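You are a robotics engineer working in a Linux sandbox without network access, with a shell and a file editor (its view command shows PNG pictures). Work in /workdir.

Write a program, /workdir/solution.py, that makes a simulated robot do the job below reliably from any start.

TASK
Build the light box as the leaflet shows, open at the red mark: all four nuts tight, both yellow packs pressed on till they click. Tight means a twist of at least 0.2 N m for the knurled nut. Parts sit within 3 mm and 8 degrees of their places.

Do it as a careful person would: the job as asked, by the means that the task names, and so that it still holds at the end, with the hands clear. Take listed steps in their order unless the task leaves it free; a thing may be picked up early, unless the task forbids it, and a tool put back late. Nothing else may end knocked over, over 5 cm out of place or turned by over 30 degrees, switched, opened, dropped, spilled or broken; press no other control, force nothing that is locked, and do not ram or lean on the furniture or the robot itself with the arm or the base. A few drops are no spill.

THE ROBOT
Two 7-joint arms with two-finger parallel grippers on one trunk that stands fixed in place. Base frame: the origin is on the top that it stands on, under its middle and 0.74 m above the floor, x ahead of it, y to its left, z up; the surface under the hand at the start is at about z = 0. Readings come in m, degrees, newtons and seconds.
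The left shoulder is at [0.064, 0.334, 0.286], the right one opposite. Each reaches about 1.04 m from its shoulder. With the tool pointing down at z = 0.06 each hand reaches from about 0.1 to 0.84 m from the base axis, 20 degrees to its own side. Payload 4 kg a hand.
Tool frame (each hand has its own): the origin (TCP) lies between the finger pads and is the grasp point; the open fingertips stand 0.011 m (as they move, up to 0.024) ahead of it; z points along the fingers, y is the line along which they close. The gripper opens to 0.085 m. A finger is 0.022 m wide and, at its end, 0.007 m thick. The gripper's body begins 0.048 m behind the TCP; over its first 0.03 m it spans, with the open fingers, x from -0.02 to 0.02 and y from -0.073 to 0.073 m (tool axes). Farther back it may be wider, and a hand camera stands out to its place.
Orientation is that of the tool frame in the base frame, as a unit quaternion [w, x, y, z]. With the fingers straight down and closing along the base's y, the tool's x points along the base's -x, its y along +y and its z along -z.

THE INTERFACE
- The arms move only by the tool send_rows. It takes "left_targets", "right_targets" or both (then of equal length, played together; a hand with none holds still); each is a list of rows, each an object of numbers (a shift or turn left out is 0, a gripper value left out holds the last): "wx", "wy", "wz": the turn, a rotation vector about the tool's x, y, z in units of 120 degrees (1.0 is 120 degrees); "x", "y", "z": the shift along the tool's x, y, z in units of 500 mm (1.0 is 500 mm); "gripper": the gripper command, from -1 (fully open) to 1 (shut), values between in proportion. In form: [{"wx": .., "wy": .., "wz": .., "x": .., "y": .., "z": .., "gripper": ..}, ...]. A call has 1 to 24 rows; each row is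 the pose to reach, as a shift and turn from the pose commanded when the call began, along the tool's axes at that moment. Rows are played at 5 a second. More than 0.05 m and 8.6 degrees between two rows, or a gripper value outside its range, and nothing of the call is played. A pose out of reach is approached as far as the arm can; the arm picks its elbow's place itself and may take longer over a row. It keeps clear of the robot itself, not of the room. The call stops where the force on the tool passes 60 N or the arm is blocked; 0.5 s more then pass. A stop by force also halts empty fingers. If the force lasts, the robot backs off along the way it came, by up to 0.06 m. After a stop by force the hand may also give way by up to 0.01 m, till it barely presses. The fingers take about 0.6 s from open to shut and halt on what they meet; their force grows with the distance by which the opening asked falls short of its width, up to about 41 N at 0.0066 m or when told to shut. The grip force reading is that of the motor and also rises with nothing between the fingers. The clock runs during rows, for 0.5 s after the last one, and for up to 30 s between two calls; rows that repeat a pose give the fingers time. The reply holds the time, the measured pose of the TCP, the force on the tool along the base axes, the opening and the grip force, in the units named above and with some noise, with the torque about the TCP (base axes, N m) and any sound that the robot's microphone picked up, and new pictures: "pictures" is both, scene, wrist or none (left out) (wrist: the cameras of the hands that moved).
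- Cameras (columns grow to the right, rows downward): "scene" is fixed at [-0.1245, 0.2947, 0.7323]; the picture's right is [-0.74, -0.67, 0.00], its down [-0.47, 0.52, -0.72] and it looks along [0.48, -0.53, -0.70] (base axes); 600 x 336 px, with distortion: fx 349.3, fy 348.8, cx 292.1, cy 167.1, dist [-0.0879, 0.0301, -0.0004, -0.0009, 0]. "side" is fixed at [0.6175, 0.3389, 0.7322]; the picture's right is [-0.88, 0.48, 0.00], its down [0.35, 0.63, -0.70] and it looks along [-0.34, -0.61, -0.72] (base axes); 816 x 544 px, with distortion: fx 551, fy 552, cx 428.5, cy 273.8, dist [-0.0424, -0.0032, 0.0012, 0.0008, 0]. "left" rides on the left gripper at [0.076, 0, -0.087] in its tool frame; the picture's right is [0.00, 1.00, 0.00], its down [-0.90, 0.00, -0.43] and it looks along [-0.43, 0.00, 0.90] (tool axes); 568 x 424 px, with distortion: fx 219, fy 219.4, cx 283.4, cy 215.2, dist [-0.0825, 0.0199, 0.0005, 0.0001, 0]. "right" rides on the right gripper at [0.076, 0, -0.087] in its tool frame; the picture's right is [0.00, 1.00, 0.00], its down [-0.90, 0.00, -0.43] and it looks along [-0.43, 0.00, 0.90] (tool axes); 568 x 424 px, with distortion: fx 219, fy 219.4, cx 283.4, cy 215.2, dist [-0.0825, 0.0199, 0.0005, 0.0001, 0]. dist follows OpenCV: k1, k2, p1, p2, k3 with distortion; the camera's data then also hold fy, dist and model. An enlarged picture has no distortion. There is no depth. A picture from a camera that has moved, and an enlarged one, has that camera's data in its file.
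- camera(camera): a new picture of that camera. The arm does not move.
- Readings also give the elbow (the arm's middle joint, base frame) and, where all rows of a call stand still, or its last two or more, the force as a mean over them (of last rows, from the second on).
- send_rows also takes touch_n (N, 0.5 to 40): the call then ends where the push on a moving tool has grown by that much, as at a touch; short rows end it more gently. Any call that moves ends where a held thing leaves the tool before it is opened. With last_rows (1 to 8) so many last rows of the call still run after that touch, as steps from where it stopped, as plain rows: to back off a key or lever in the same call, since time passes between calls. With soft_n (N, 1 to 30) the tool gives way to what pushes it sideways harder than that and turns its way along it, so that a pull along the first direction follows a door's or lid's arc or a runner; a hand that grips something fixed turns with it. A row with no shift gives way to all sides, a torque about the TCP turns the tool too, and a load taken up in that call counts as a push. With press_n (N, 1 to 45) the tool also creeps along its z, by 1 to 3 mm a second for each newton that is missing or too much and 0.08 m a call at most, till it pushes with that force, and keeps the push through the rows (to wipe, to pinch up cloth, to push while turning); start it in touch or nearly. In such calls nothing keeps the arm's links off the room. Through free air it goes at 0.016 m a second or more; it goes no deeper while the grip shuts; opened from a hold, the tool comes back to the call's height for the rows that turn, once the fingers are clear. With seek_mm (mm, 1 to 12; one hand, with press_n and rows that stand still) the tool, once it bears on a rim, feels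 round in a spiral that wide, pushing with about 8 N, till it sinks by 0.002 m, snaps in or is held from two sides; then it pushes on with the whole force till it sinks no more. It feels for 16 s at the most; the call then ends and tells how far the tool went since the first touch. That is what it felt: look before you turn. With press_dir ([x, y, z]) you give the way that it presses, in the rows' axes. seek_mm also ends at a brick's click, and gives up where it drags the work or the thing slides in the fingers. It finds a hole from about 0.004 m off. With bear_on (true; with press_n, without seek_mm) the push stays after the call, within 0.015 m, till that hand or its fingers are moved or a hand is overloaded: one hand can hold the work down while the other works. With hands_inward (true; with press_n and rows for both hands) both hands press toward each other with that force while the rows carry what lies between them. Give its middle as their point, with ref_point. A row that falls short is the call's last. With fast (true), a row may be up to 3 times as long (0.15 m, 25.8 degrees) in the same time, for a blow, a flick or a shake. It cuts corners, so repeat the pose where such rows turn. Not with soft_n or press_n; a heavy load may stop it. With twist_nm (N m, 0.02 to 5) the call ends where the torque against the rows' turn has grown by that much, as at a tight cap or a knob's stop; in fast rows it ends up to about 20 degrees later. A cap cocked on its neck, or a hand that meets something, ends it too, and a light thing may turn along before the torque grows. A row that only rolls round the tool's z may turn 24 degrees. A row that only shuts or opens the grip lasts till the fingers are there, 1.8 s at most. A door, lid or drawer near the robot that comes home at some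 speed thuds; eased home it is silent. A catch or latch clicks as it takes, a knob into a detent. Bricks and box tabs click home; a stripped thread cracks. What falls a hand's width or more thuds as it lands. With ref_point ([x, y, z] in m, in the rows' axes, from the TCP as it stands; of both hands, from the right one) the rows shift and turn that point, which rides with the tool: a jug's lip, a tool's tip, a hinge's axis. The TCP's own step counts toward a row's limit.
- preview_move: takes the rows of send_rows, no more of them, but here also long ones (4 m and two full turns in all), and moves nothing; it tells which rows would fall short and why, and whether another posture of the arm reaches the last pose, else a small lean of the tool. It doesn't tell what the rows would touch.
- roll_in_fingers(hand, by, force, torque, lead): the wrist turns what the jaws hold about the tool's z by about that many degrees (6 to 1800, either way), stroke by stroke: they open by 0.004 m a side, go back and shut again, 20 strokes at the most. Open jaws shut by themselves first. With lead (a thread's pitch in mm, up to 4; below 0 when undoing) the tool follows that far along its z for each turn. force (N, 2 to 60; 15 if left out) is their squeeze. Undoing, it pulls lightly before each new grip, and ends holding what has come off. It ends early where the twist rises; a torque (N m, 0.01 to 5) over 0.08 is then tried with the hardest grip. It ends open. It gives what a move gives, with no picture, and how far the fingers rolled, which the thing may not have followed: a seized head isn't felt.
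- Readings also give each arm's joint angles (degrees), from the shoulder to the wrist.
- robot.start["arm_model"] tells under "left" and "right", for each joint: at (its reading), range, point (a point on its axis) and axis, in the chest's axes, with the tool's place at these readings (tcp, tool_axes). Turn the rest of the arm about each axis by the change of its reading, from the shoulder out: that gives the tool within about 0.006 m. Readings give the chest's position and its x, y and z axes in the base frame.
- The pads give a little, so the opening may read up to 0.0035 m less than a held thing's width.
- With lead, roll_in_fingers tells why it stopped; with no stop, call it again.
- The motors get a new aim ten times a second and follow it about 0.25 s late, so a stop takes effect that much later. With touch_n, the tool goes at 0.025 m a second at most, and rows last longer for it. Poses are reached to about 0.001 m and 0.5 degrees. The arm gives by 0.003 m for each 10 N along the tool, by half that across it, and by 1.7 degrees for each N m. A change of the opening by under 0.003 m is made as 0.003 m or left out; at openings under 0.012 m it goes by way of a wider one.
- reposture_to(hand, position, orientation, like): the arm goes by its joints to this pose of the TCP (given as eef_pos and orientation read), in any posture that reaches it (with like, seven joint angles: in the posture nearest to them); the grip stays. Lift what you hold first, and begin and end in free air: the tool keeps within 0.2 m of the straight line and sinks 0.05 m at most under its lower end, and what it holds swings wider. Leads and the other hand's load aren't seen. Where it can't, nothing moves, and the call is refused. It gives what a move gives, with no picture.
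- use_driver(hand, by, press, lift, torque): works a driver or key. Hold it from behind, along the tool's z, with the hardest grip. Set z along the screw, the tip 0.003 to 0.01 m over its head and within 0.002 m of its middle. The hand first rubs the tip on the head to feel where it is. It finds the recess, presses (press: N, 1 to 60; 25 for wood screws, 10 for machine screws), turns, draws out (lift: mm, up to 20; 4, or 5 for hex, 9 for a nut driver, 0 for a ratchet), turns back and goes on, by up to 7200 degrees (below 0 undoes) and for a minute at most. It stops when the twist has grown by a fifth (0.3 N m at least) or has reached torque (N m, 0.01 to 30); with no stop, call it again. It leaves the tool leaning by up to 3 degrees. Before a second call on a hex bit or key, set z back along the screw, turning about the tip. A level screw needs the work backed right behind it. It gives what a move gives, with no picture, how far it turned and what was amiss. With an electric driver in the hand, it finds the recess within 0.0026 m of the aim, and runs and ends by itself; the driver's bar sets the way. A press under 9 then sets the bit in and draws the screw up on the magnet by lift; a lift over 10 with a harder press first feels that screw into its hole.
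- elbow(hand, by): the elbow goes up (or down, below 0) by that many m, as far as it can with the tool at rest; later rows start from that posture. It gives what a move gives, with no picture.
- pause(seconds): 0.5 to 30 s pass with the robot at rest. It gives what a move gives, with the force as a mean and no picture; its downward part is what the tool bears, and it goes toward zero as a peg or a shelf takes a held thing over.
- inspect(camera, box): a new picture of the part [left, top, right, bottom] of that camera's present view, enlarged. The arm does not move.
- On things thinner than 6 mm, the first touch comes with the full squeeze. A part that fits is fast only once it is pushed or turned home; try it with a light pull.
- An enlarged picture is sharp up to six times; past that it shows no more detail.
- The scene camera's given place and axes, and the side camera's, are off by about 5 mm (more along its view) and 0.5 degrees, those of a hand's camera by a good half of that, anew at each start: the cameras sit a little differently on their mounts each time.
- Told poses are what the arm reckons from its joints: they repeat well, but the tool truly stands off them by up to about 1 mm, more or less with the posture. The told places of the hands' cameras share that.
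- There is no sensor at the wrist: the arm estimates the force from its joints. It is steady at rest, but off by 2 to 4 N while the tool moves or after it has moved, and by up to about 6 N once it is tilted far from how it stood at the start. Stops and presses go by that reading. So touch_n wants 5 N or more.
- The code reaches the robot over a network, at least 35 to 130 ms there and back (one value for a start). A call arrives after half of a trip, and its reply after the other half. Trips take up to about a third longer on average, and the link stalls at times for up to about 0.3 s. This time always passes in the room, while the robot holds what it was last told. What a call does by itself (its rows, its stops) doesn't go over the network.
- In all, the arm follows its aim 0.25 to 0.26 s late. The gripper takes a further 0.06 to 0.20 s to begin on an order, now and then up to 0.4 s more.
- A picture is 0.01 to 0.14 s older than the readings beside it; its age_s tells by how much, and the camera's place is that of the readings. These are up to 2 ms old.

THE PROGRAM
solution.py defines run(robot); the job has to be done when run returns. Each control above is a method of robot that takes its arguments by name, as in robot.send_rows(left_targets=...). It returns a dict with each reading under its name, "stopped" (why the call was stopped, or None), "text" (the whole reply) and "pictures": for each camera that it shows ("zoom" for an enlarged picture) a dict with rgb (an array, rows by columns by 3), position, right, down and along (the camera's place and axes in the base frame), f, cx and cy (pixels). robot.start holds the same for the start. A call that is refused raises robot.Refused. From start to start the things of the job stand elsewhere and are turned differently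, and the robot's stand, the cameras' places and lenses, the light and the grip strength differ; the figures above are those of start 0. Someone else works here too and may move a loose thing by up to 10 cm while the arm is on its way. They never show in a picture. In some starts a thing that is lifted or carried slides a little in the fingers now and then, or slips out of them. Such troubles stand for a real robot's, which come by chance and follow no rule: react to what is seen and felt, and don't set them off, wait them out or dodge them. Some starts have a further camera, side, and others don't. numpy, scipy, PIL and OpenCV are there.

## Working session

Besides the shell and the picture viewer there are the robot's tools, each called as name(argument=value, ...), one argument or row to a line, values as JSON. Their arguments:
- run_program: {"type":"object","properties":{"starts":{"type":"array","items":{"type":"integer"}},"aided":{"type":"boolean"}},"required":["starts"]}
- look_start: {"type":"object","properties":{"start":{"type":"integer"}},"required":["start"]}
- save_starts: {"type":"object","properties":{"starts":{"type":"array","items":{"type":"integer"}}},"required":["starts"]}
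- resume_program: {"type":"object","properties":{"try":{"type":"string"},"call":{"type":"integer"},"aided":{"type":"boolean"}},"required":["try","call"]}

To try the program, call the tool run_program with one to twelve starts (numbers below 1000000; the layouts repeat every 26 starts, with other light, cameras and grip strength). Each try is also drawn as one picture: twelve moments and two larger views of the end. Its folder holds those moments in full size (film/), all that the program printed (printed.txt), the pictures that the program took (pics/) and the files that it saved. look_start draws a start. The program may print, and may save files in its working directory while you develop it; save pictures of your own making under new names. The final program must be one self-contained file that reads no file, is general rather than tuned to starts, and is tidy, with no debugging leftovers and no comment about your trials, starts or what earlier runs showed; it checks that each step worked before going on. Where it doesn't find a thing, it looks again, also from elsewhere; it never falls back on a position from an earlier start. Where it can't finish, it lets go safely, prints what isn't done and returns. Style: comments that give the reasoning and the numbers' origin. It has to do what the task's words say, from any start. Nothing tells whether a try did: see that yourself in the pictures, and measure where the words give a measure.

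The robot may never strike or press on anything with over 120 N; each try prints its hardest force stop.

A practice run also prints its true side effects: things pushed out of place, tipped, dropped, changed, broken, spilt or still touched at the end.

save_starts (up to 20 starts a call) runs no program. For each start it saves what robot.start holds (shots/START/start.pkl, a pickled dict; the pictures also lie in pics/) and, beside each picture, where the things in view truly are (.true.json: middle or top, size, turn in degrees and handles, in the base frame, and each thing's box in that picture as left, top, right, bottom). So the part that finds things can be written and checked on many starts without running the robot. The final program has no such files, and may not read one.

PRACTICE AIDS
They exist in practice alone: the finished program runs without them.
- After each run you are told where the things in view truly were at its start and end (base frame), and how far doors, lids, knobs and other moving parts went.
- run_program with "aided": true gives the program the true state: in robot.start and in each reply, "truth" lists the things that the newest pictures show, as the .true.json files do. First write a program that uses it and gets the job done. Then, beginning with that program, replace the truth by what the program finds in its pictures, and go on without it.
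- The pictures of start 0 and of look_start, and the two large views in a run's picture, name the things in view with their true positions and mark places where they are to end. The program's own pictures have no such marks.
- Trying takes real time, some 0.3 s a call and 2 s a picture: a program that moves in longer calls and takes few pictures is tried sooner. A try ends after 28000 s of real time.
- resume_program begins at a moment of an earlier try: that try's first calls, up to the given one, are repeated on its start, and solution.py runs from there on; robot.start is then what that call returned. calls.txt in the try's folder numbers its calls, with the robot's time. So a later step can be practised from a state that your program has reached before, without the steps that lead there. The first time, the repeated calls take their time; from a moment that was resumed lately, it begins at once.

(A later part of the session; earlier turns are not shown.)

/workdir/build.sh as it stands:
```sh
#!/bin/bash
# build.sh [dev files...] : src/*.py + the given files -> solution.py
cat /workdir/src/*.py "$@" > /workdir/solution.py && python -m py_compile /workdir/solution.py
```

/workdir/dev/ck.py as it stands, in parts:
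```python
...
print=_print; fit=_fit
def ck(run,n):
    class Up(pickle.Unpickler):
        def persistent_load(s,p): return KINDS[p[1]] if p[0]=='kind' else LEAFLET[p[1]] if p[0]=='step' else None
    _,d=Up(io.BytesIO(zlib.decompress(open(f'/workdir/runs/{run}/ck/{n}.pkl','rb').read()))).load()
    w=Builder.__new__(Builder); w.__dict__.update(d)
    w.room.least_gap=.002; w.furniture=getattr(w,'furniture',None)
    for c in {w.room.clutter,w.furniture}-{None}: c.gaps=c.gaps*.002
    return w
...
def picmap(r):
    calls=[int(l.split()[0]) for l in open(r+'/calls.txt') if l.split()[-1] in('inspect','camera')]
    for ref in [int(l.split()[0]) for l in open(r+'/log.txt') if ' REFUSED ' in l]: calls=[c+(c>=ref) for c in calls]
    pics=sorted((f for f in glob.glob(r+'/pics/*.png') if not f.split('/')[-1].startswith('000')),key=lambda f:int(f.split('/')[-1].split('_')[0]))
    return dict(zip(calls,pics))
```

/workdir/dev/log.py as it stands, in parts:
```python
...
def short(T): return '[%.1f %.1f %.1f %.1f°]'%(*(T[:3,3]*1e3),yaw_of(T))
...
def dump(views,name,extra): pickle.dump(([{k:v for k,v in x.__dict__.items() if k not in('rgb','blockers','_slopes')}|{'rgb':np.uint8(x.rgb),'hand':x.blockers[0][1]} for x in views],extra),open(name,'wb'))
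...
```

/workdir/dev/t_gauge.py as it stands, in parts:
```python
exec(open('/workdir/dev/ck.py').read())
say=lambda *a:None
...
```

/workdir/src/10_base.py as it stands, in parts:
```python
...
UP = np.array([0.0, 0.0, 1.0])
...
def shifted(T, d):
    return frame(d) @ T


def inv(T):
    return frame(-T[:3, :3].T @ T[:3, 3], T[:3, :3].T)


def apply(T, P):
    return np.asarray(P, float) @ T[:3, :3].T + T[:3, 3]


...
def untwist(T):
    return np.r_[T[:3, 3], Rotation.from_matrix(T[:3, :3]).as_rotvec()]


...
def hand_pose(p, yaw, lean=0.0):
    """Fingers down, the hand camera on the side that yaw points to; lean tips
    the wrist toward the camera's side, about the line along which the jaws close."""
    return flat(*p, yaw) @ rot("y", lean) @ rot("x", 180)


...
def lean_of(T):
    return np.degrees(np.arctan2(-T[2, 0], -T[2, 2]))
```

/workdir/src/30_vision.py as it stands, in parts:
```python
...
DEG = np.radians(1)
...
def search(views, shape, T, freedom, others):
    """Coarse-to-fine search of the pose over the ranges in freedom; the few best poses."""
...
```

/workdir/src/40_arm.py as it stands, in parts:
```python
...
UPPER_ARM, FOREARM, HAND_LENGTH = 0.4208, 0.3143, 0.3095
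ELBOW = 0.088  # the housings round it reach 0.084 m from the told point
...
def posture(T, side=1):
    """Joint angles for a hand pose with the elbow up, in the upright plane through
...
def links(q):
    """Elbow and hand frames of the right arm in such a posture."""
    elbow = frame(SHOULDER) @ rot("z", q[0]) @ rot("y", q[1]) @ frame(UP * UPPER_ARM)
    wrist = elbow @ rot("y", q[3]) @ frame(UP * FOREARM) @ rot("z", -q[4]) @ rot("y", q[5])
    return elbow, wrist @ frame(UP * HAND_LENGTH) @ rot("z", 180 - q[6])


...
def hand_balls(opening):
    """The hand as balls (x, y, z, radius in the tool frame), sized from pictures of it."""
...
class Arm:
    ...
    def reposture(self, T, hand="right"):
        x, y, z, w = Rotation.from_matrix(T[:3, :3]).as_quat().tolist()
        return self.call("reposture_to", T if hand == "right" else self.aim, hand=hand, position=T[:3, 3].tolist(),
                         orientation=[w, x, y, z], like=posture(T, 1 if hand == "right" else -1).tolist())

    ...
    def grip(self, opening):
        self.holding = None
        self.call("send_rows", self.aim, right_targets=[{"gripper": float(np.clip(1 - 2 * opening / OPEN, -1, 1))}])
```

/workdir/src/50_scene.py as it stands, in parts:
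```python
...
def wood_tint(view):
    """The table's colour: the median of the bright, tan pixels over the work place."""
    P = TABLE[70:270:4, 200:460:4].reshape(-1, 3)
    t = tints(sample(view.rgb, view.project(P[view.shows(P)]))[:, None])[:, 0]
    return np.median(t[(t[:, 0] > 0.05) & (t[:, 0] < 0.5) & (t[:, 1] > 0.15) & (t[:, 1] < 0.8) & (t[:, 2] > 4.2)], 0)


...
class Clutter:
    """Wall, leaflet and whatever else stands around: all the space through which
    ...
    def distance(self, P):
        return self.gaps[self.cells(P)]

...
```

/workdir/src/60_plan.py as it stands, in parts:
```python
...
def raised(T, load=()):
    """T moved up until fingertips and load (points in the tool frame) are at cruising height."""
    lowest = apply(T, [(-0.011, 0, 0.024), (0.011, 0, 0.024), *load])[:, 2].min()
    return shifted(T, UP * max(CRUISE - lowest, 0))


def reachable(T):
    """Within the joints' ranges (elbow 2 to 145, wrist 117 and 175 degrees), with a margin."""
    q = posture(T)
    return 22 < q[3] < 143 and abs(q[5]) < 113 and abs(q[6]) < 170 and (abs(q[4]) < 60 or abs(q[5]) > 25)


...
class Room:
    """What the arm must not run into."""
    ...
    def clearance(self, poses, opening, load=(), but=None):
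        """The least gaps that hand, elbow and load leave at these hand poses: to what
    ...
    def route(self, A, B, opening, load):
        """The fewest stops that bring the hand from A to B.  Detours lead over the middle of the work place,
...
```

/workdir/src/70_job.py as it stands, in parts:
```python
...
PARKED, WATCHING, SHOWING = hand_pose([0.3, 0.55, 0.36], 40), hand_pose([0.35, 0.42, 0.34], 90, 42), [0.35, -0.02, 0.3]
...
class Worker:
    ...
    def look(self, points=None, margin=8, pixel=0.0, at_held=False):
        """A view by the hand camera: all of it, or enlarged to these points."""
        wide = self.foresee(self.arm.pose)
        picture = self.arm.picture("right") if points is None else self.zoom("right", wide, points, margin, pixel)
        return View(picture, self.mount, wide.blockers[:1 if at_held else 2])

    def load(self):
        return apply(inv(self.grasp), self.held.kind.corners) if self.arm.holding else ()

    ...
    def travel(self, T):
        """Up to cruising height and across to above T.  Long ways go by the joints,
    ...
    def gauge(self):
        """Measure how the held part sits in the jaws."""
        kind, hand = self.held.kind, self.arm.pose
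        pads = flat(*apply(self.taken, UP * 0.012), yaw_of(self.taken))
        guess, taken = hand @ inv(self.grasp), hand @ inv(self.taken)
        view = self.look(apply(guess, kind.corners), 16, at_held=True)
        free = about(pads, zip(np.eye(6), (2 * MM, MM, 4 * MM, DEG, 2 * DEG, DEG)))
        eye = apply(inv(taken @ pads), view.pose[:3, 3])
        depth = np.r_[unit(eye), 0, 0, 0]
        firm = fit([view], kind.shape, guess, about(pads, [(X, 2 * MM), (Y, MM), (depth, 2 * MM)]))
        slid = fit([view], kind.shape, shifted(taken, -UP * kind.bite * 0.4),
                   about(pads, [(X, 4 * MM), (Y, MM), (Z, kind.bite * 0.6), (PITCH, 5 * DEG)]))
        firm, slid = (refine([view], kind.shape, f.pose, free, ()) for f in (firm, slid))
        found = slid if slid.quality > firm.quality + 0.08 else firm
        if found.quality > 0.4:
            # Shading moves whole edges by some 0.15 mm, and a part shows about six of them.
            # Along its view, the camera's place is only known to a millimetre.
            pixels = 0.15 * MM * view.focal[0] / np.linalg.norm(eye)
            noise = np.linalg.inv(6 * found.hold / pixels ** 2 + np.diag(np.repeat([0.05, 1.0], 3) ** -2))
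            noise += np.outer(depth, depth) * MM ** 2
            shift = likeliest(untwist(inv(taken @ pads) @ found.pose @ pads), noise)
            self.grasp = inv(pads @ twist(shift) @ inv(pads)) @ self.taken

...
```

```bash
cd /workdir && sed -i 's/noise += np.outer(depth, depth) \* MM \*\* 2/noise += np.outer(depth, depth) * (0.5 * MM) ** 2/; s/is only known to a millimetre/is only known to half a millimetre/' src/70_job.py && python dev/t_gauge.py all runs/034_start* 2>&1 | cut -c1-150 | head -22; python dev/t_gauge.py pack runs/034_start21 | tail -1
```

```text
12 338 post 36 (-2.2 0.1 -1.1 -0.1 0.7 0.1) -> (-1.6 0.1 -0.9 -0.1 0.6 0.1)  (-0.2 0.6 -0.0) tilt 0
12 392 diffuser -0 (0.7 0.2 -0.0 -0.0 -0.4 -0.3) -> (-0.3 0.2 -0.3 -0.0 0.1 -0.3)  (-1.3 -0.2 0.5) tilt 0
12 480 rail -0 (0.1 0.0 -2.1 0.0 -0.4 -0.1) -> (0.8 0.0 -0.9 -0.0 -0.6 -0.1)  (0.3 0.5 -0.6) tilt 0
13 239 backdrop -0 (4.7 0.3 -18.5 -0.0 -3.0 0.3) -> (4.8 0.3 -18.5 -0.0 -3.0 0.3)  (-0.6 2.0 -18.0) tilt 2
16 243 backdrop -18 (0.1 0.2 -1.5 -0.0 -1.2 -0.1) -> (-1.6 0.2 -0.2 -0.0 -0.1 -0.1)  (-0.3 3.6 -2.8) tilt 3
16 419 rail -0 (-0.1 -0.0 -2.9 0.0 -0.1 -0.2) -> (-0.1 -0.0 -2.9 0.0 -0.1 -0.2)  (0.0 -0.1 0.2) tilt 0
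17 571 nut 6 (-0.4 -0.5 0.2 0.1 0.2 0.0) -> (-1.0 -0.3 -0.2 0.1 0.3 -0.0)  (-0.3 -1.0 -0.6) tilt 3
19 153 post -0 (-7.4 -0.2 0.3 -0.1 4.5 0.0) -> (-7.4 -0.2 0.3 -0.1 4.5 0.0)  (-0.4 0.9 0.8) tilt 4
21 152 post -0 (-1.8 0.4 -3.7 -0.0 0.1 -0.0) -> (-1.8 0.4 -3.7 -0.0 0.1 -0.0)  (1.0 0.3 1.3) tilt 0
21 243 post -0 (-0.0 0.4 -29.4 -0.0 -0.7 -0.0) -> (0.1 0.4 -29.3 -0.0 -0.7 -0.0)  (-0.1 1.4 0.2) tilt 0
21 1062 pack 12 (0.1 0.2 0.4 -0.1 0.1 -0.1) -> (0.8 0.4 -0.4 -0.1 -0.0 -0.4) 
21 1166 pack 12 (-2.2 0.2 -0.4 -0.0 4.2 -0.1) -> (-2.2 0.2 -0.4 -0.0 4.2 -0.1) 
22 466 light bar -0 (0.5 -0.0 -1.0 -0.0 -0.7 -0.1) -> (-0.5 0.0 -2.2 0.0 -0.4 -0.1)  (-0.0 -1.1 0.8) tilt 1
23 426 light bar -0 (0.1 -0.4 -3.2 -0.0 -0.6 -0.3) -> (0.1 -0.4 -3.2 -0.0 -0.6 -0.3)  (0.4 -0.0 2.2) tilt 0
23 755 pack -30 (0.4 -1.0 -0.4 -0.6 -0.0 0.2) -> (0.6 -0.4 0.2 0.1 -0.0 0.0) 
24 373 diffuser -0 (0.2 0.2 0.8 0.1 -0.1 -0.1) -> (0.2 0.2 0.1 0.0 -0.2 -0.1)  (0.7 0.2 0.9) tilt 0
25 562 light bar 30 (0.1 -0.6 -3.2 -0.0 -0.5 -0.0) -> (0.1 -0.6 -3.2 -0.0 -0.5 -0.0)  (-0.5 -1.0 1.9) tilt 0
puck 12 (0.4 0.3 0.1 0.0 0.1 0.0) (0.2 0.3 0.1 0.0 0.1 0.0)
post 49 (0.5 0.2 0.2 0.2 0.1 0.1) (0.4 0.2 0.2 0.2 0.1 0.1)
backdrop 11 (0.4 0.2 0.1 0.0 0.1 0.1) (0.5 0.2 0.1 0.0 0.1 0.1)
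diffuser 21 (0.3 0.2 0.2 0.0 0.1 0.1) (0.2 0.2 0.1 0.0 0.1 0.1)
rail 23 (0.3 0.2 0.3 0.0 0.2 0.1) (0.4 0.2 0.2 0.0 0.3 0.1)
pack 8 (0.2 0.2 0.5 0.0 2.8 0.1) (0.2 0.2 0.4 0.0 2.8 0.1)
```

```bash
cd /workdir && cp /tmp/70_old.py src/70_job.py
grep -h "out of reach\|REFUSED" runs/03[0-4]*/log.txt | sed -e 's/.*right hand out/out/' -e 's/^[0-9]* //' -e 's/[0-9.]\+/N/g' | sort | uniq -c | sort -rn | head; grep -h "^TAKE pack \[\|^TAKE nut \[" runs/03[0-4]*/log.txt | awk '{x=substr($3,2); y=$4; d=sqrt((x-60)^2+(y+330)^2); if (d<170) print int(d),$0}' | sort -n | uniq | head -12
```

```text
     33 reposture_to REFUSED it found no way there; nothing moved
     16 out of reach, approached as far as the arm can: row N (row N: the arm would meet the robot's body; short by N m and N degrees)
96 TAKE nut [145.6 -285.1 0.0 30.0°] lean 30 at (7.9 0.0 29.1) turn 0 0
103 TAKE pack [140.7 -394.6 -0.7 70.9°] lean 42 at (10.7 0.0 31.2) turn 0 -30
103 TAKE pack [140.7 -394.7 -0.3 70.9°] lean 42 at (10.7 0.0 31.2) turn 0 -30
103 TAKE pack [140.8 -394.8 0.6 71.0°] lean 42 at (10.7 0.0 31.2) turn 0 -30
103 TAKE pack [140.9 -394.4 -0.3 70.7°] lean 42 at (10.7 0.0 31.2) turn 0 -30
103 TAKE pack [140.9 -394.9 -0.0 -109.0°] lean -48 at (-11.9 0.0 30.2) turn 0 -15
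103 TAKE pack [141.1 -394.6 0.3 71.0°] lean 36 at (9.4 0.0 31.9) turn 0 -45
103 TAKE pack [141.2 -394.4 0.5 -109.3°] lean -48 at (-11.9 0.0 30.2) turn 0 -15
107 TAKE nut [134.5 -253.0 0.0 45.0°] lean 30 at (7.9 0.0 29.1) turn 0 0
107 TAKE nut [134.6 -253.2 0.0 45.0°] lean 30 at (7.9 0.0 29.1) turn 0 0
111 TAKE nut [126.6 -241.1 0.0 30.0°] lean 30 at (7.9 0.0 29.1) turn 0 0
123 TAKE pack [174.6 -374.9 0.0 70.8°] lean 48 at (11.9 0.0 30.2) turn 0 0
```

```bash
cd /workdir && cat > dev/x18.py <<'E'

def main(w):
    arm,room=w.arm,w.room
    arm.reposture(PARKED,'left'); w.travel(hand_pose([0.42,-0.17,0.35],0)); v=w.look(); w.wood=wood_tint(v); room.wall=Clutter([v],w.wood,[]).wall
    rng=np.random.default_rng(int(v.rgb.sum())%100000); out=[]; wall=room.wall
    while len(out)<90:
        far=len(out)%3==2
        az=np.radians(rng.uniform(-80,125)); d=rng.uniform(.2,.45) if far else rng.uniform(.07,.19)
        if far: az=np.radians(rng.uniform(55,110))
        low=hand_pose([.06+d*np.cos(az),-.33+d*np.sin(az),.03],rng.uniform(-180,180),rng.uniform(-54,48)); high=raised(low)
        op=rng.choice([.034,.06])
        if not(reachable(low) and reachable(high)): continue
        way=[shifted(high,-UP*z) for z in np.arange(1,20)*.01]
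        if room.clearance([high],op)[0]<.002 or room.clearance([high],op)[0]>.05: continue
        g=room.clearance(way,op)[0]
        if not -.02<g<.035: continue
        try:
            if abs(arm.opening-op)>.004: arm.grip(op)
            room.route(arm.aim,high,op,())
        except Trouble: continue
        try: w.travel(high)
        except Trouble as e: out.append((high,op,'REFUSED '+str(e),None)); continue
        rows=[dict(zip(("x","y","z","wx","wy","wz"),(untwist(inv(arm.aim)@T)/np.repeat([0.5,120*DEG],3)).tolist())) for T in way]
        t=arm.robot.preview_move(right_targets=rows); out.append((high,op,t['text'],arm.state['right_joint angles']))
        pickle.dump(out,open('self.pkl','wb'))
    w.todo=[]
E
./build.sh dev/log.py dev/x18.py; cat dev/layouts.txt | head -30 | cut -c1-150
```

```text
== start 0 L [0.3748, -0.0294, 0.3495] R [0.276, -0.3679, 0.2898] chest [0.0, -0.0001, 0.2857] ['scene', 'right', 'left', 'side']
   backdrop panel 0.478,0.052,0.059 y-78 [0.164, 0.003, 0.108]
   diffuser panel 0.400,0.035,0.059 y-78 | 0.439,0.043,0.059 y-78 [0.114, 0.003, 0.108]
   grooved post 0.420,-0.524,0.065 y-92 | 0.422,-0.454,0.065 y-92 | 0.484,-0.526,0.065 y-92 | 0.486,-0.456,0.065 y-92 [0.024, 0.024, 0.11]
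   knurled nut 0.207,-0.362,0.008 y105 | 0.248,-0.434,0.008 y54 | 0.269,-0.382,0.008 y88 [0.027, 0.026, 0.016]
   light bar 0.152,-0.117,0.008 y86 | 0.298,-0.238,0.020 y-91 [0.204, 0.024, 0.016]
   light box base 0.426,-0.219,0.078 y-93 [0.21, 0.16, 0.156]
   sample puck 0.318,-0.583,0.012 y-4 [0.05, 0.05, 0.024]
   top rail 0.232,0.046,0.016 y-82 | 0.287,0.054,0.016 y-82 [0.154, 0.024, 0.008]
== start 1 L [0.5435, -0.0036, 0.3081] R [0.3796, -0.4992, 0.3073] chest [-0.0, 0.0002, 0.2858] ['scene', 'right', 'left', 'side']
   backdrop panel 0.496,0.018,0.059 y-86 [0.164, 0.003, 0.108]
   diffuser panel 0.416,0.013,0.059 y-86 | 0.456,0.015,0.059 y-86 [0.114, 0.003, 0.108]
   grooved post 0.408,-0.490,0.065 y-90 | 0.408,-0.420,0.065 y-90 | 0.472,-0.490,0.065 y-90 | 0.472,-0.420,0.065 y-90 [0.024, 0.024, 0.11]
   knurled nut 0.143,-0.374,0.008 y174 | 0.196,-0.423,0.008 y-49 | 0.255,-0.363,0.008 y-104 [0.027, 0.026, 0.016]
   light bar 0.212,-0.214,0.020 y-69 | 0.263,-0.195,0.020 y-69 [0.204, 0.024, 0.016]
   light box base 0.414,-0.236,0.078 y-87 [0.21, 0.16, 0.156]
   sample puck 0.598,-0.515,0.012 y-166 [0.05, 0.05, 0.024]
   top rail 0.253,0.055,0.016 y-90 | 0.309,0.054,0.016 y-90 [0.154, 0.024, 0.008]
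== start 2 L [0.5366, -0.0866, 0.2968] R [0.4744, -0.5161, 0.279] chest [0.0001, 0.0, 0.2858] ['scene', 'right', 'left', 'side']
   backdrop panel 0.468,0.004,0.059 y-87 [0.164, 0.003, 0.108]
   diffuser panel 0.388,0.000,0.059 y-87 | 0.428,0.002,0.059 y-87 [0.114, 0.003, 0.108]
   grooved post 0.415,-0.467,0.065 y-103 | 0.430,-0.399,0.065 y-103 | 0.477,-0.481,0.065 y-103 | 0.492,-0.413,0.065 y-103 [0.024, 0.024, 0.11]
   knurled nut 0.222,-0.394,0.008 y129 | 0.274,-0.414,0.008 y87 | 0.288,-0.359,0.008 y-35 [0.027, 0.026, 0.016]
   light bar 0.154,-0.452,0.008 y-81 | 0.171,-0.139,0.008 y81 [0.204, 0.024, 0.016]
   light box base 0.424,-0.240,0.078 y84 [0.21, 0.16, 0.156]
   sample puck 0.346,-0.577,0.012 y-131 [0.05, 0.05, 0.024]
   top rail 0.258,0.006,0.016 y-97 | 0.314,0.000,0.016 y-97 [0.154, 0.024, 0.008]
== start 3 L [0.5424, -0.0335, 0.2967] R [0.3981, -0.4847, 0.2685] chest [0.0001, 0.0, 0.2858] ['scene', 'right', 'left', 'side']
   backdrop panel 0.481,0.014,0.059 y-102 [0.164, 0.003, 0.108]
   diffuser panel 0.403,0.031,0.059 y-102 | 0.442,0.022,0.059 y-102 [0.114, 0.003, 0.108]
```

run_program(
  starts=[1,2,5,20],
  aided=true,
)

```text
start 1: the program ran to its end; ended at 665 s after 285 calls; force stops 0; side effects: none; picture: runs/035_start1/film.png
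truly, at the start (base frame, m): light box base middle [0.414, -0.236, 0.078], turned -87.0 degrees; grooved post middle [0.472, -0.42, 0.065], turned -90.0 degrees; grooved post middle [0.472, -0.49, 0.065], turned -90.0 degrees; grooved post middle [0.408, -0.42, 0.065], turned -90.0 degrees; grooved post middle [0.408, -0.49, 0.065], turned -90.0 degrees; diffuser panel middle [0.416, 0.013, 0.059], turned -86.0 degrees; diffuser panel middle [0.456, 0.015, 0.059], turned -86.0 degrees; backdrop panel middle [0.496, 0.018, 0.059], turned -86.0 degrees; sample puck middle [0.598, -0.515, 0.012], turned -166.0 degrees; top rail middle [0.253, 0.055, 0.016], turned -90.0 degrees; light bar middle [0.212, -0.214, 0.02], turned -69.0 degrees; top rail middle [0.309, 0.054, 0.016], turned -90.0 degrees; light bar middle [0.263, -0.195, 0.02], turned -69.0 degrees; knurled nut middle [0.143, -0.374, 0.008], turned 174.0 degrees; knurled nut middle [0.196, -0.423, 0.008], turned -49.0 degrees; knurled nut middle [0.255, -0.363, 0.008], turned -104.0 degrees
truly, at the end (base frame, m): light box base middle [0.414, -0.236, 0.078], turned -87.0 degrees; grooved post middle [0.472, -0.42, 0.065], turned -90.0 degrees; grooved post middle [0.472, -0.49, 0.065], turned -90.0 degrees; grooved post middle [0.408, -0.42, 0.065], turned -90.0 degrees; grooved post middle [0.408, -0.49, 0.065], turned -90.0 degrees; diffuser panel middle [0.416, 0.013, 0.059], turned -86.0 degrees; diffuser panel middle [0.456, 0.015, 0.059], turned -86.0 degrees; backdrop panel middle [0.496, 0.018, 0.059], turned -86.0 degrees; sample puck middle [0.598, -0.515, 0.012], turned -166.0 degrees; top rail middle [0.253, 0.055, 0.016], turned -90.0 degrees; light bar middle [0.212, -0.214, 0.02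], turned -69.0 degrees; top rail middle [0.309, 0.054, 0.016], turned -90.0 degrees; light bar middle [0.263, -0.195, 0.02], turned -69.0 degrees; knurled nut middle [0.143, -0.374, 0.008], turned 174.0 degrees; knurled nut middle [0.196, -0.423, 0.008], turned -49.0 degrees; knurled nut middle [0.255, -0.363, 0.008], turned -104.0 degrees
left 0 calls 283 t 665.0 events 0

start 2: the program ran to its end; ended at 698 s after 272 calls; force stops 0; side effects: none; picture: runs/035_start2/film.png
truly, at the start (base frame, m): light box base middle [0.424, -0.24, 0.078], turned 84.0 degrees; grooved post middle [0.492, -0.413, 0.065], turned -103.0 degrees; grooved post middle [0.477, -0.481, 0.065], turned -103.0 degrees; grooved post middle [0.43, -0.399, 0.065], turned -103.0 degrees; grooved post middle [0.415, -0.467, 0.065], turned -103.0 degrees; diffuser panel middle [0.388, 0.0, 0.059], turned -87.0 degrees; diffuser panel middle [0.428, 0.002, 0.059], turned -87.0 degrees; backdrop panel middle [0.468, 0.004, 0.059], turned -87.0 degrees; sample puck middle [0.346, -0.577, 0.012], turned -131.0 degrees; top rail middle [0.258, 0.006, 0.016], turned -97.0 degrees; light bar middle [0.171, -0.139, 0.008], turned 81.0 degrees; top rail middle [0.314, 0.0, 0.016], turned -97.0 degrees; light bar middle [0.154, -0.452, 0.008], turned -81.0 degrees; knurled nut middle [0.288, -0.359, 0.008], turned -35.0 degrees; knurled nut middle [0.222, -0.394, 0.008], turned 129.0 degrees; knurled nut middle [0.274, -0.414, 0.008], turned 87.0 degrees
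truly, at the end (base frame, m): light box base middle [0.424, -0.24, 0.078], turned 84.0 degrees; grooved post middle [0.492, -0.413, 0.065], turned -103.0 degrees; grooved post middle [0.477, -0.481, 0.065], turned -103.0 degrees; grooved post middle [0.43, -0.399, 0.065], turned -103.0 degrees; grooved post middle [0.415, -0.467, 0.065], turned -103.0 degrees; diffuser panel middle [0.388, 0.0, 0.059], turned -87.0 degrees; diffuser panel middle [0.428, 0.002, 0.059], turned -87.0 degrees; backdrop panel middle [0.468, 0.004, 0.059], turned -87.0 degrees; sample puck middle [0.346, -0.577, 0.012], turned -131.0 degrees; top rail middle [0.258, 0.006, 0.016], turned -97.0 degrees; light bar middle [0.171, -0.139, 0.008], turned 81.0 degrees; top rail middle [0.314, 0.0, 0.016], turned -97.0 degrees; light bar middle [0.154, -0.452, 0.008], turned -81.0 degrees; knurled nut middle [0.288, -0.359, 0.008], turned -35.0 degrees; knurled nut middle [0.222, -0.394, 0.008], turned 129.0 degrees; knurled nut middle [0.274, -0.414, 0.008], turned 87.0 degrees
left 0 calls 270 t 698.0 events 0

start 5: the program ran to its end; ended at 494 s after 254 calls; force stops 0; side effects: none; picture: runs/035_start5/film.png
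truly, at the start (base frame, m): light box base middle [0.427, -0.018, 0.078], turned -88.0 degrees; grooved post middle [0.476, -0.183, 0.065], turned -90.0 degrees; grooved post middle [0.477, -0.253, 0.065], turned -90.0 degrees; grooved post middle [0.412, -0.184, 0.065], turned -90.0 degrees; grooved post middle [0.413, -0.254, 0.065], turned -90.0 degrees; diffuser panel middle [0.413, 0.227, 0.059], turned -98.0 degrees; diffuser panel middle [0.453, 0.222, 0.059], turned -98.0 degrees; backdrop panel middle [0.492, 0.217, 0.059], turned -98.0 degrees; sample puck middle [0.404, -0.333, 0.012], turned -99.0 degrees; top rail middle [0.21, 0.194, 0.016], turned -79.0 degrees; light bar middle [0.218, -0.017, 0.02], turned -92.0 degrees; top rail middle [0.265, 0.205, 0.016], turned -79.0 degrees; light bar middle [0.272, -0.019, 0.02], turned -92.0 degrees; knurled nut middle [0.104, -0.197, 0.008], turned 103.0 degrees; knurled nut middle [0.292, -0.371, 0.008], turned 7.0 degrees; knurled nut middle [0.295, -0.207, 0.008], turned -95.0 degrees
truly, at the end (base frame, m): light box base middle [0.427, -0.018, 0.078], turned -88.0 degrees; grooved post middle [0.476, -0.183, 0.065], turned -90.0 degrees; grooved post middle [0.477, -0.253, 0.065], turned -90.0 degrees; grooved post middle [0.412, -0.184, 0.065], turned -90.0 degrees; grooved post middle [0.413, -0.254, 0.065], turned -90.0 degrees; diffuser panel middle [0.413, 0.227, 0.059], turned -98.0 degrees; diffuser panel middle [0.453, 0.222, 0.059], turned -98.0 degrees; backdrop panel middle [0.492, 0.217, 0.059], turned -98.0 degrees; sample puck middle [0.404, -0.333, 0.012], turned -99.0 degrees; top rail middle [0.21, 0.194, 0.016], turned -79.0 degrees; light bar middle [0.218, -0.017, 0.02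], turned -92.0 degrees; top rail middle [0.265, 0.205, 0.016], turned -79.0 degrees; light bar middle [0.272, -0.019, 0.02], turned -92.0 degrees; knurled nut middle [0.104, -0.197, 0.008], turned 103.0 degrees; knurled nut middle [0.292, -0.371, 0.008], turned 7.0 degrees; knurled nut middle [0.295, -0.207, 0.008], turned -95.0 degrees
left 0 calls 252 t 494.1 events 0

start 20: the program ran to its end; ended at 609 s after 254 calls; force stops 0; side effects: none; picture: runs/035_start20/film.png
truly, at the start (base frame, m): light box base middle [0.403, -0.178, 0.078], turned -89.0 degrees; grooved post middle [0.488, -0.363, 0.065], turned -102.0 degrees; grooved post middle [0.473, -0.431, 0.065], turned -102.0 degrees; grooved post middle [0.425, -0.349, 0.065], turned -102.0 degrees; grooved post middle [0.41, -0.418, 0.065], turned -102.0 degrees; diffuser panel middle [0.371, 0.079, 0.059], turned -83.0 degrees; diffuser panel middle [0.411, 0.084, 0.059], turned -83.0 degrees; backdrop panel middle [0.451, 0.089, 0.059], turned -83.0 degrees; sample puck middle [0.475, -0.52, 0.012], turned 71.0 degrees; top rail middle [0.24, 0.087, 0.016], turned -80.0 degrees; light bar middle [0.23, -0.18, 0.02], turned -90.0 degrees; top rail middle [0.295, 0.096, 0.016], turned -80.0 degrees; light bar middle [0.171, 0.0, 0.008], turned -89.0 degrees; knurled nut middle [0.144, -0.202, 0.008], turned 176.0 degrees; knurled nut middle [0.139, -0.396, 0.008], turned 59.0 degrees; knurled nut middle [0.277, -0.322, 0.008], turned -5.0 degrees
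truly, at the end (base frame, m): light box base middle [0.403, -0.178, 0.078], turned -89.0 degrees; grooved post middle [0.488, -0.363, 0.065], turned -102.0 degrees; grooved post middle [0.473, -0.431, 0.065], turned -102.0 degrees; grooved post middle [0.425, -0.349, 0.065], turned -102.0 degrees; grooved post middle [0.41, -0.418, 0.065], turned -102.0 degrees; diffuser panel middle [0.371, 0.079, 0.059], turned -83.0 degrees; diffuser panel middle [0.411, 0.084, 0.059], turned -83.0 degrees; backdrop panel middle [0.451, 0.089, 0.059], turned -83.0 degrees; sample puck middle [0.475, -0.52, 0.012], turned 71.0 degrees; top rail middle [0.24, 0.087, 0.016], turned -80.0 degrees; light bar middle [0.23, -0.18, 0.02], turned -90.0 degrees; top rail middle [0.295, 0.096, 0.016], turned -80.0 degrees; light bar middle [0.171, 0.0, 0.008], turned -89.0 degrees; knurled nut middle [0.144, -0.202, 0.008], turned 176.0 degrees; knurled nut middle [0.139, -0.396, 0.008], turned 59.0 degrees; knurled nut middle [0.277, -0.322, 0.008], turned -5.0 degrees
left 0 calls 252 t 608.7 events 0
```

```bash
cd /workdir && cat > dev/t_self.py <<'E'
exec(open('/workdir/dev/ck.py').read())
import re
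D=[x for f in glob.glob('runs/035*/self.pkl') for x in pickle.load(open(f,'rb'))]
from collections import Counter
print(Counter(re.sub(r'[-0-9.]+','N',d[2].split('\n')[0])[:200] for d in D).most_common(6))
print([d[2] for d in D if 'short' in d[2] and 'body' in d[2]][0][:700])
E
python dev/t_self.py
```

```text
[('every row is in reach', 341), ("right hand would fall short: row N, N, N, N, N, N, N, N, N, N, N, N, N, N, N, N, N, N (row N: the arm would meet the robot's body; short by N m and N degrees; another posture of the arm reaches the la", 5), ('REFUSED reposture_to was refused: it found no way there; nothing moved', 5), ("right hand would fall short: row N, N, N, N, N, N, N, N, N, N, N, N, N, N, N, N, N, N, N (row N: the arm would meet the robot's body; short by N m and N degrees; another posture of the arm reaches the", 4), ('right hand would fall short: row N, N, N (row N: joint N, N at its end (N is at the shoulder); short by N m and N degrees; another posture of the arm reaches the last pose)', 1), ("right hand would fall short: row N, N, N, N, N, N, N, N, N, N, N, N, N, N, N (row N: the arm would meet the robot's body; short by N m and N degrees; no clear posture reaches the last pose from here; ", 1)]
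right hand would fall short: row 2, 3, 4, 5, 6, 7, 8, 9, 10, 11, 12, 13, 14, 15, 16, 17, 18, 19 (row 2: the arm would meet the robot's body; short by 0.008 m and 0.0 degrees; another posture of the arm reaches the last pose)
```

```bash
cd /workdir && cat >> dev/t_self.py <<'E'
room=Room()
def gaps(T,op):
    b=hand_balls(op); P=apply(T,b[:,:3]); q=posture(T); e=links(q)[0][:3,3]; wr=T[:3,3]-HAND_LENGTH*T[:3,2]
    col=(room.fixed[0].distance(P)-b[:,3]); k=col.argmin()
    oth=min((s.distance(P)-b[:,3]).min() for s in room.fixed[1:]); el=min(s.distance(e) for s in room.fixed[1:])-ELBOW
    return col[k],k,oth,el,q
ok=[]
for high,op,text,q0 in D:
    m=re.search(r'short: row (\d+)',text)
    if text.startswith('every'):
        G=[gaps(shifted(high,-UP*z),op) for z in np.arange(1,20)*.01]
        ok.append([min(g[i] for g in G) for i in(0,2,3)])
    else:
        T=shifted(high,-UP*.01*int(m[1])) if m else high; g=gaps(T,op)
        print('row',m and m[1],short(T),'lean %.0f op %.0f col %.0f ball'%(lean_of(T),op*1e3,g[0]*1e3),np.round(hand_balls(op)[g[1]]*1e3),'oth %.0f el %.0f'%(g[2]*1e3,g[3]*1e3),np.round(g[4]).astype(int),text[text.find('(')+7:][:22] if m else 'REF')
ok=np.array(ok)*1e3
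for i in range(3): print(np.round(np.sort(ok[:,i])[[0,2,5,10,20,40,80]]))
E
python dev/t_self.py | tail -23
```

```text
right hand would fall short: row 2, 3, 4, 5, 6, 7, 8, 9, 10, 11, 12, 13, 14, 15, 16, 17, 18, 19 (row 2: the arm would meet the robot's body; short by 0.008 m and 0.0 degrees; another posture of the arm reaches the last pose)
row 2 [146.2 -314.4 199.7 -13.6°] lean 45 op 60 col 10 ball [-7. 34. 15.  4.] oth 218 el 257 [ -7  19   0 129  -5  77  -4]  the arm would meet th
row 1 [144.5 -334.1 210.4 17.2°] lean 41 op 34 col 7 ball [ -7. -20.  19.   4.] oth 210 el 204 [ 11  13   0 130   4  78   4]  the arm would meet th
row None [160.2 -398.0 218.3 -117.0°] lean -53 op 60 col 3 ball [  0.  58. -55.  14.] oth 195 el 169 [  36   17    0  137   22   76 -168] REF
row 1 [140.1 -314.1 209.7 -6.4°] lean 45 op 34 col 3 ball [-7. 20. 19.  4.] oth 210 el 237 [ -2  17   0 129  -3  79  -3]  the arm would meet th
row None [71.8 -233.5 219.8 5.3°] lean 45 op 34 col 7 ball [  0.  54. -55.  14.] oth 121 el 182 [ 27  11   0 135 -15  77 -12] REF
row 1 [143.9 -312.4 210.4 40.9°] lean 40 op 34 col 6 ball [ -7. -20.  19.   4.] oth 174 el 172 [ 32  12   0 131   6  77   5]  the arm would meet th
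row 2 [120.9 -403.3 199.4 -3.5°] lean 47 op 60 col 6 ball [ -7. -34.  15.   4.] oth 285 el 276 [-17  20   0 130  10  77   7]  the arm would meet th
row 2 [140.5 -286.5 199.3 -10.5°] lean 48 op 60 col 6 ball [-7. 34. 15.  4.] oth 189 el 254 [  0  21   0 129  -8  77  -6]  the arm would meet th
row 17 [-18.4 -188.4 50.4 30.2°] lean -41 op 34 col 48 ball [  0.  54. -55.  14.] oth 91 el 202 [171  42   0 143  43  37 175] : joint 1, 7 at its en
row 5 [160.6 -307.1 169.7 -59.0°] lean 45 op 60 col 12 ball [ -6.  50. -35.   9.] oth 230 el 319 [-38  21   0 137 -16  66  -9]  the arm would meet th
row None [138.7 -299.6 220.6 -12.3°] lean 39 op 34 col 4 ball [-7. 20. 19.  4.] oth 202 el 217 [ -2   9   0 131  -6  79  -7] REF
row 18 [99.4 -412.4 40.9 -20.5°] lean 36 op 34 col 9 ball [ -7. -20.  19.   4.] oth 304 el 397 [-35  41   0 143  16  33  -2] : the arm would meet t
row 2 [127.0 -272.8 199.7 2.9°] lean 45 op 60 col 3 ball [-7. 34. 15.  4.] oth 159 el 218 [ 13  18   0 130  -8  76  -6]  the arm would meet th
row 1 [140.3 -354.2 210.4 -0.4°] lean 40 op 34 col 7 ball [ -7. -20.  19.   4.] oth 241 el 230 [ -5  12   0 130   3  77   3]  the arm would meet th
row 4 [162.1 -363.1 179.7 65.7°] lean 45 op 60 col 5 ball [ -6. -50. -35.   9.] oth 167 el 158 [ 41  18   0 139  19  67  10]  the arm would meet th
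row 2 [153.5 -290.9 199.9 -49.0°] lean 44 op 60 col 9 ball [-7. 34. 15.  4.] oth 208 el 269 [-28  14   0 135 -15  73 -11]  the arm would meet th
row 2 [112.1 -267.0 199.8 37.0°] lean 45 op 34 col 6 ball [-7. 20. 19.  4.] oth 122 el 159 [ 41  18   0 130  -3  77  -2]  the arm would meet th
row None [21.3 -223.0 219.8 24.9°] lean 45 op 60 col 8 ball [ -6.  50. -35.   9.] oth 93 el 152 [ 51  11   0 135 -19  77 -15] REF
row None [149.3 -476.6 221.1 -63.7°] lean 15 op 60 col 81 ball [ -42.    8. -112.   24.] oth 383 el 199 [-60   0   0 126  -1  69  -3] REF
[ 5.  7.  9. 11. 15. 20. 31.]
[-20. -20. -19. -18. -16. -10.   2.]
[-19. -18. -15. -13.  -7.   4.  21.]
```

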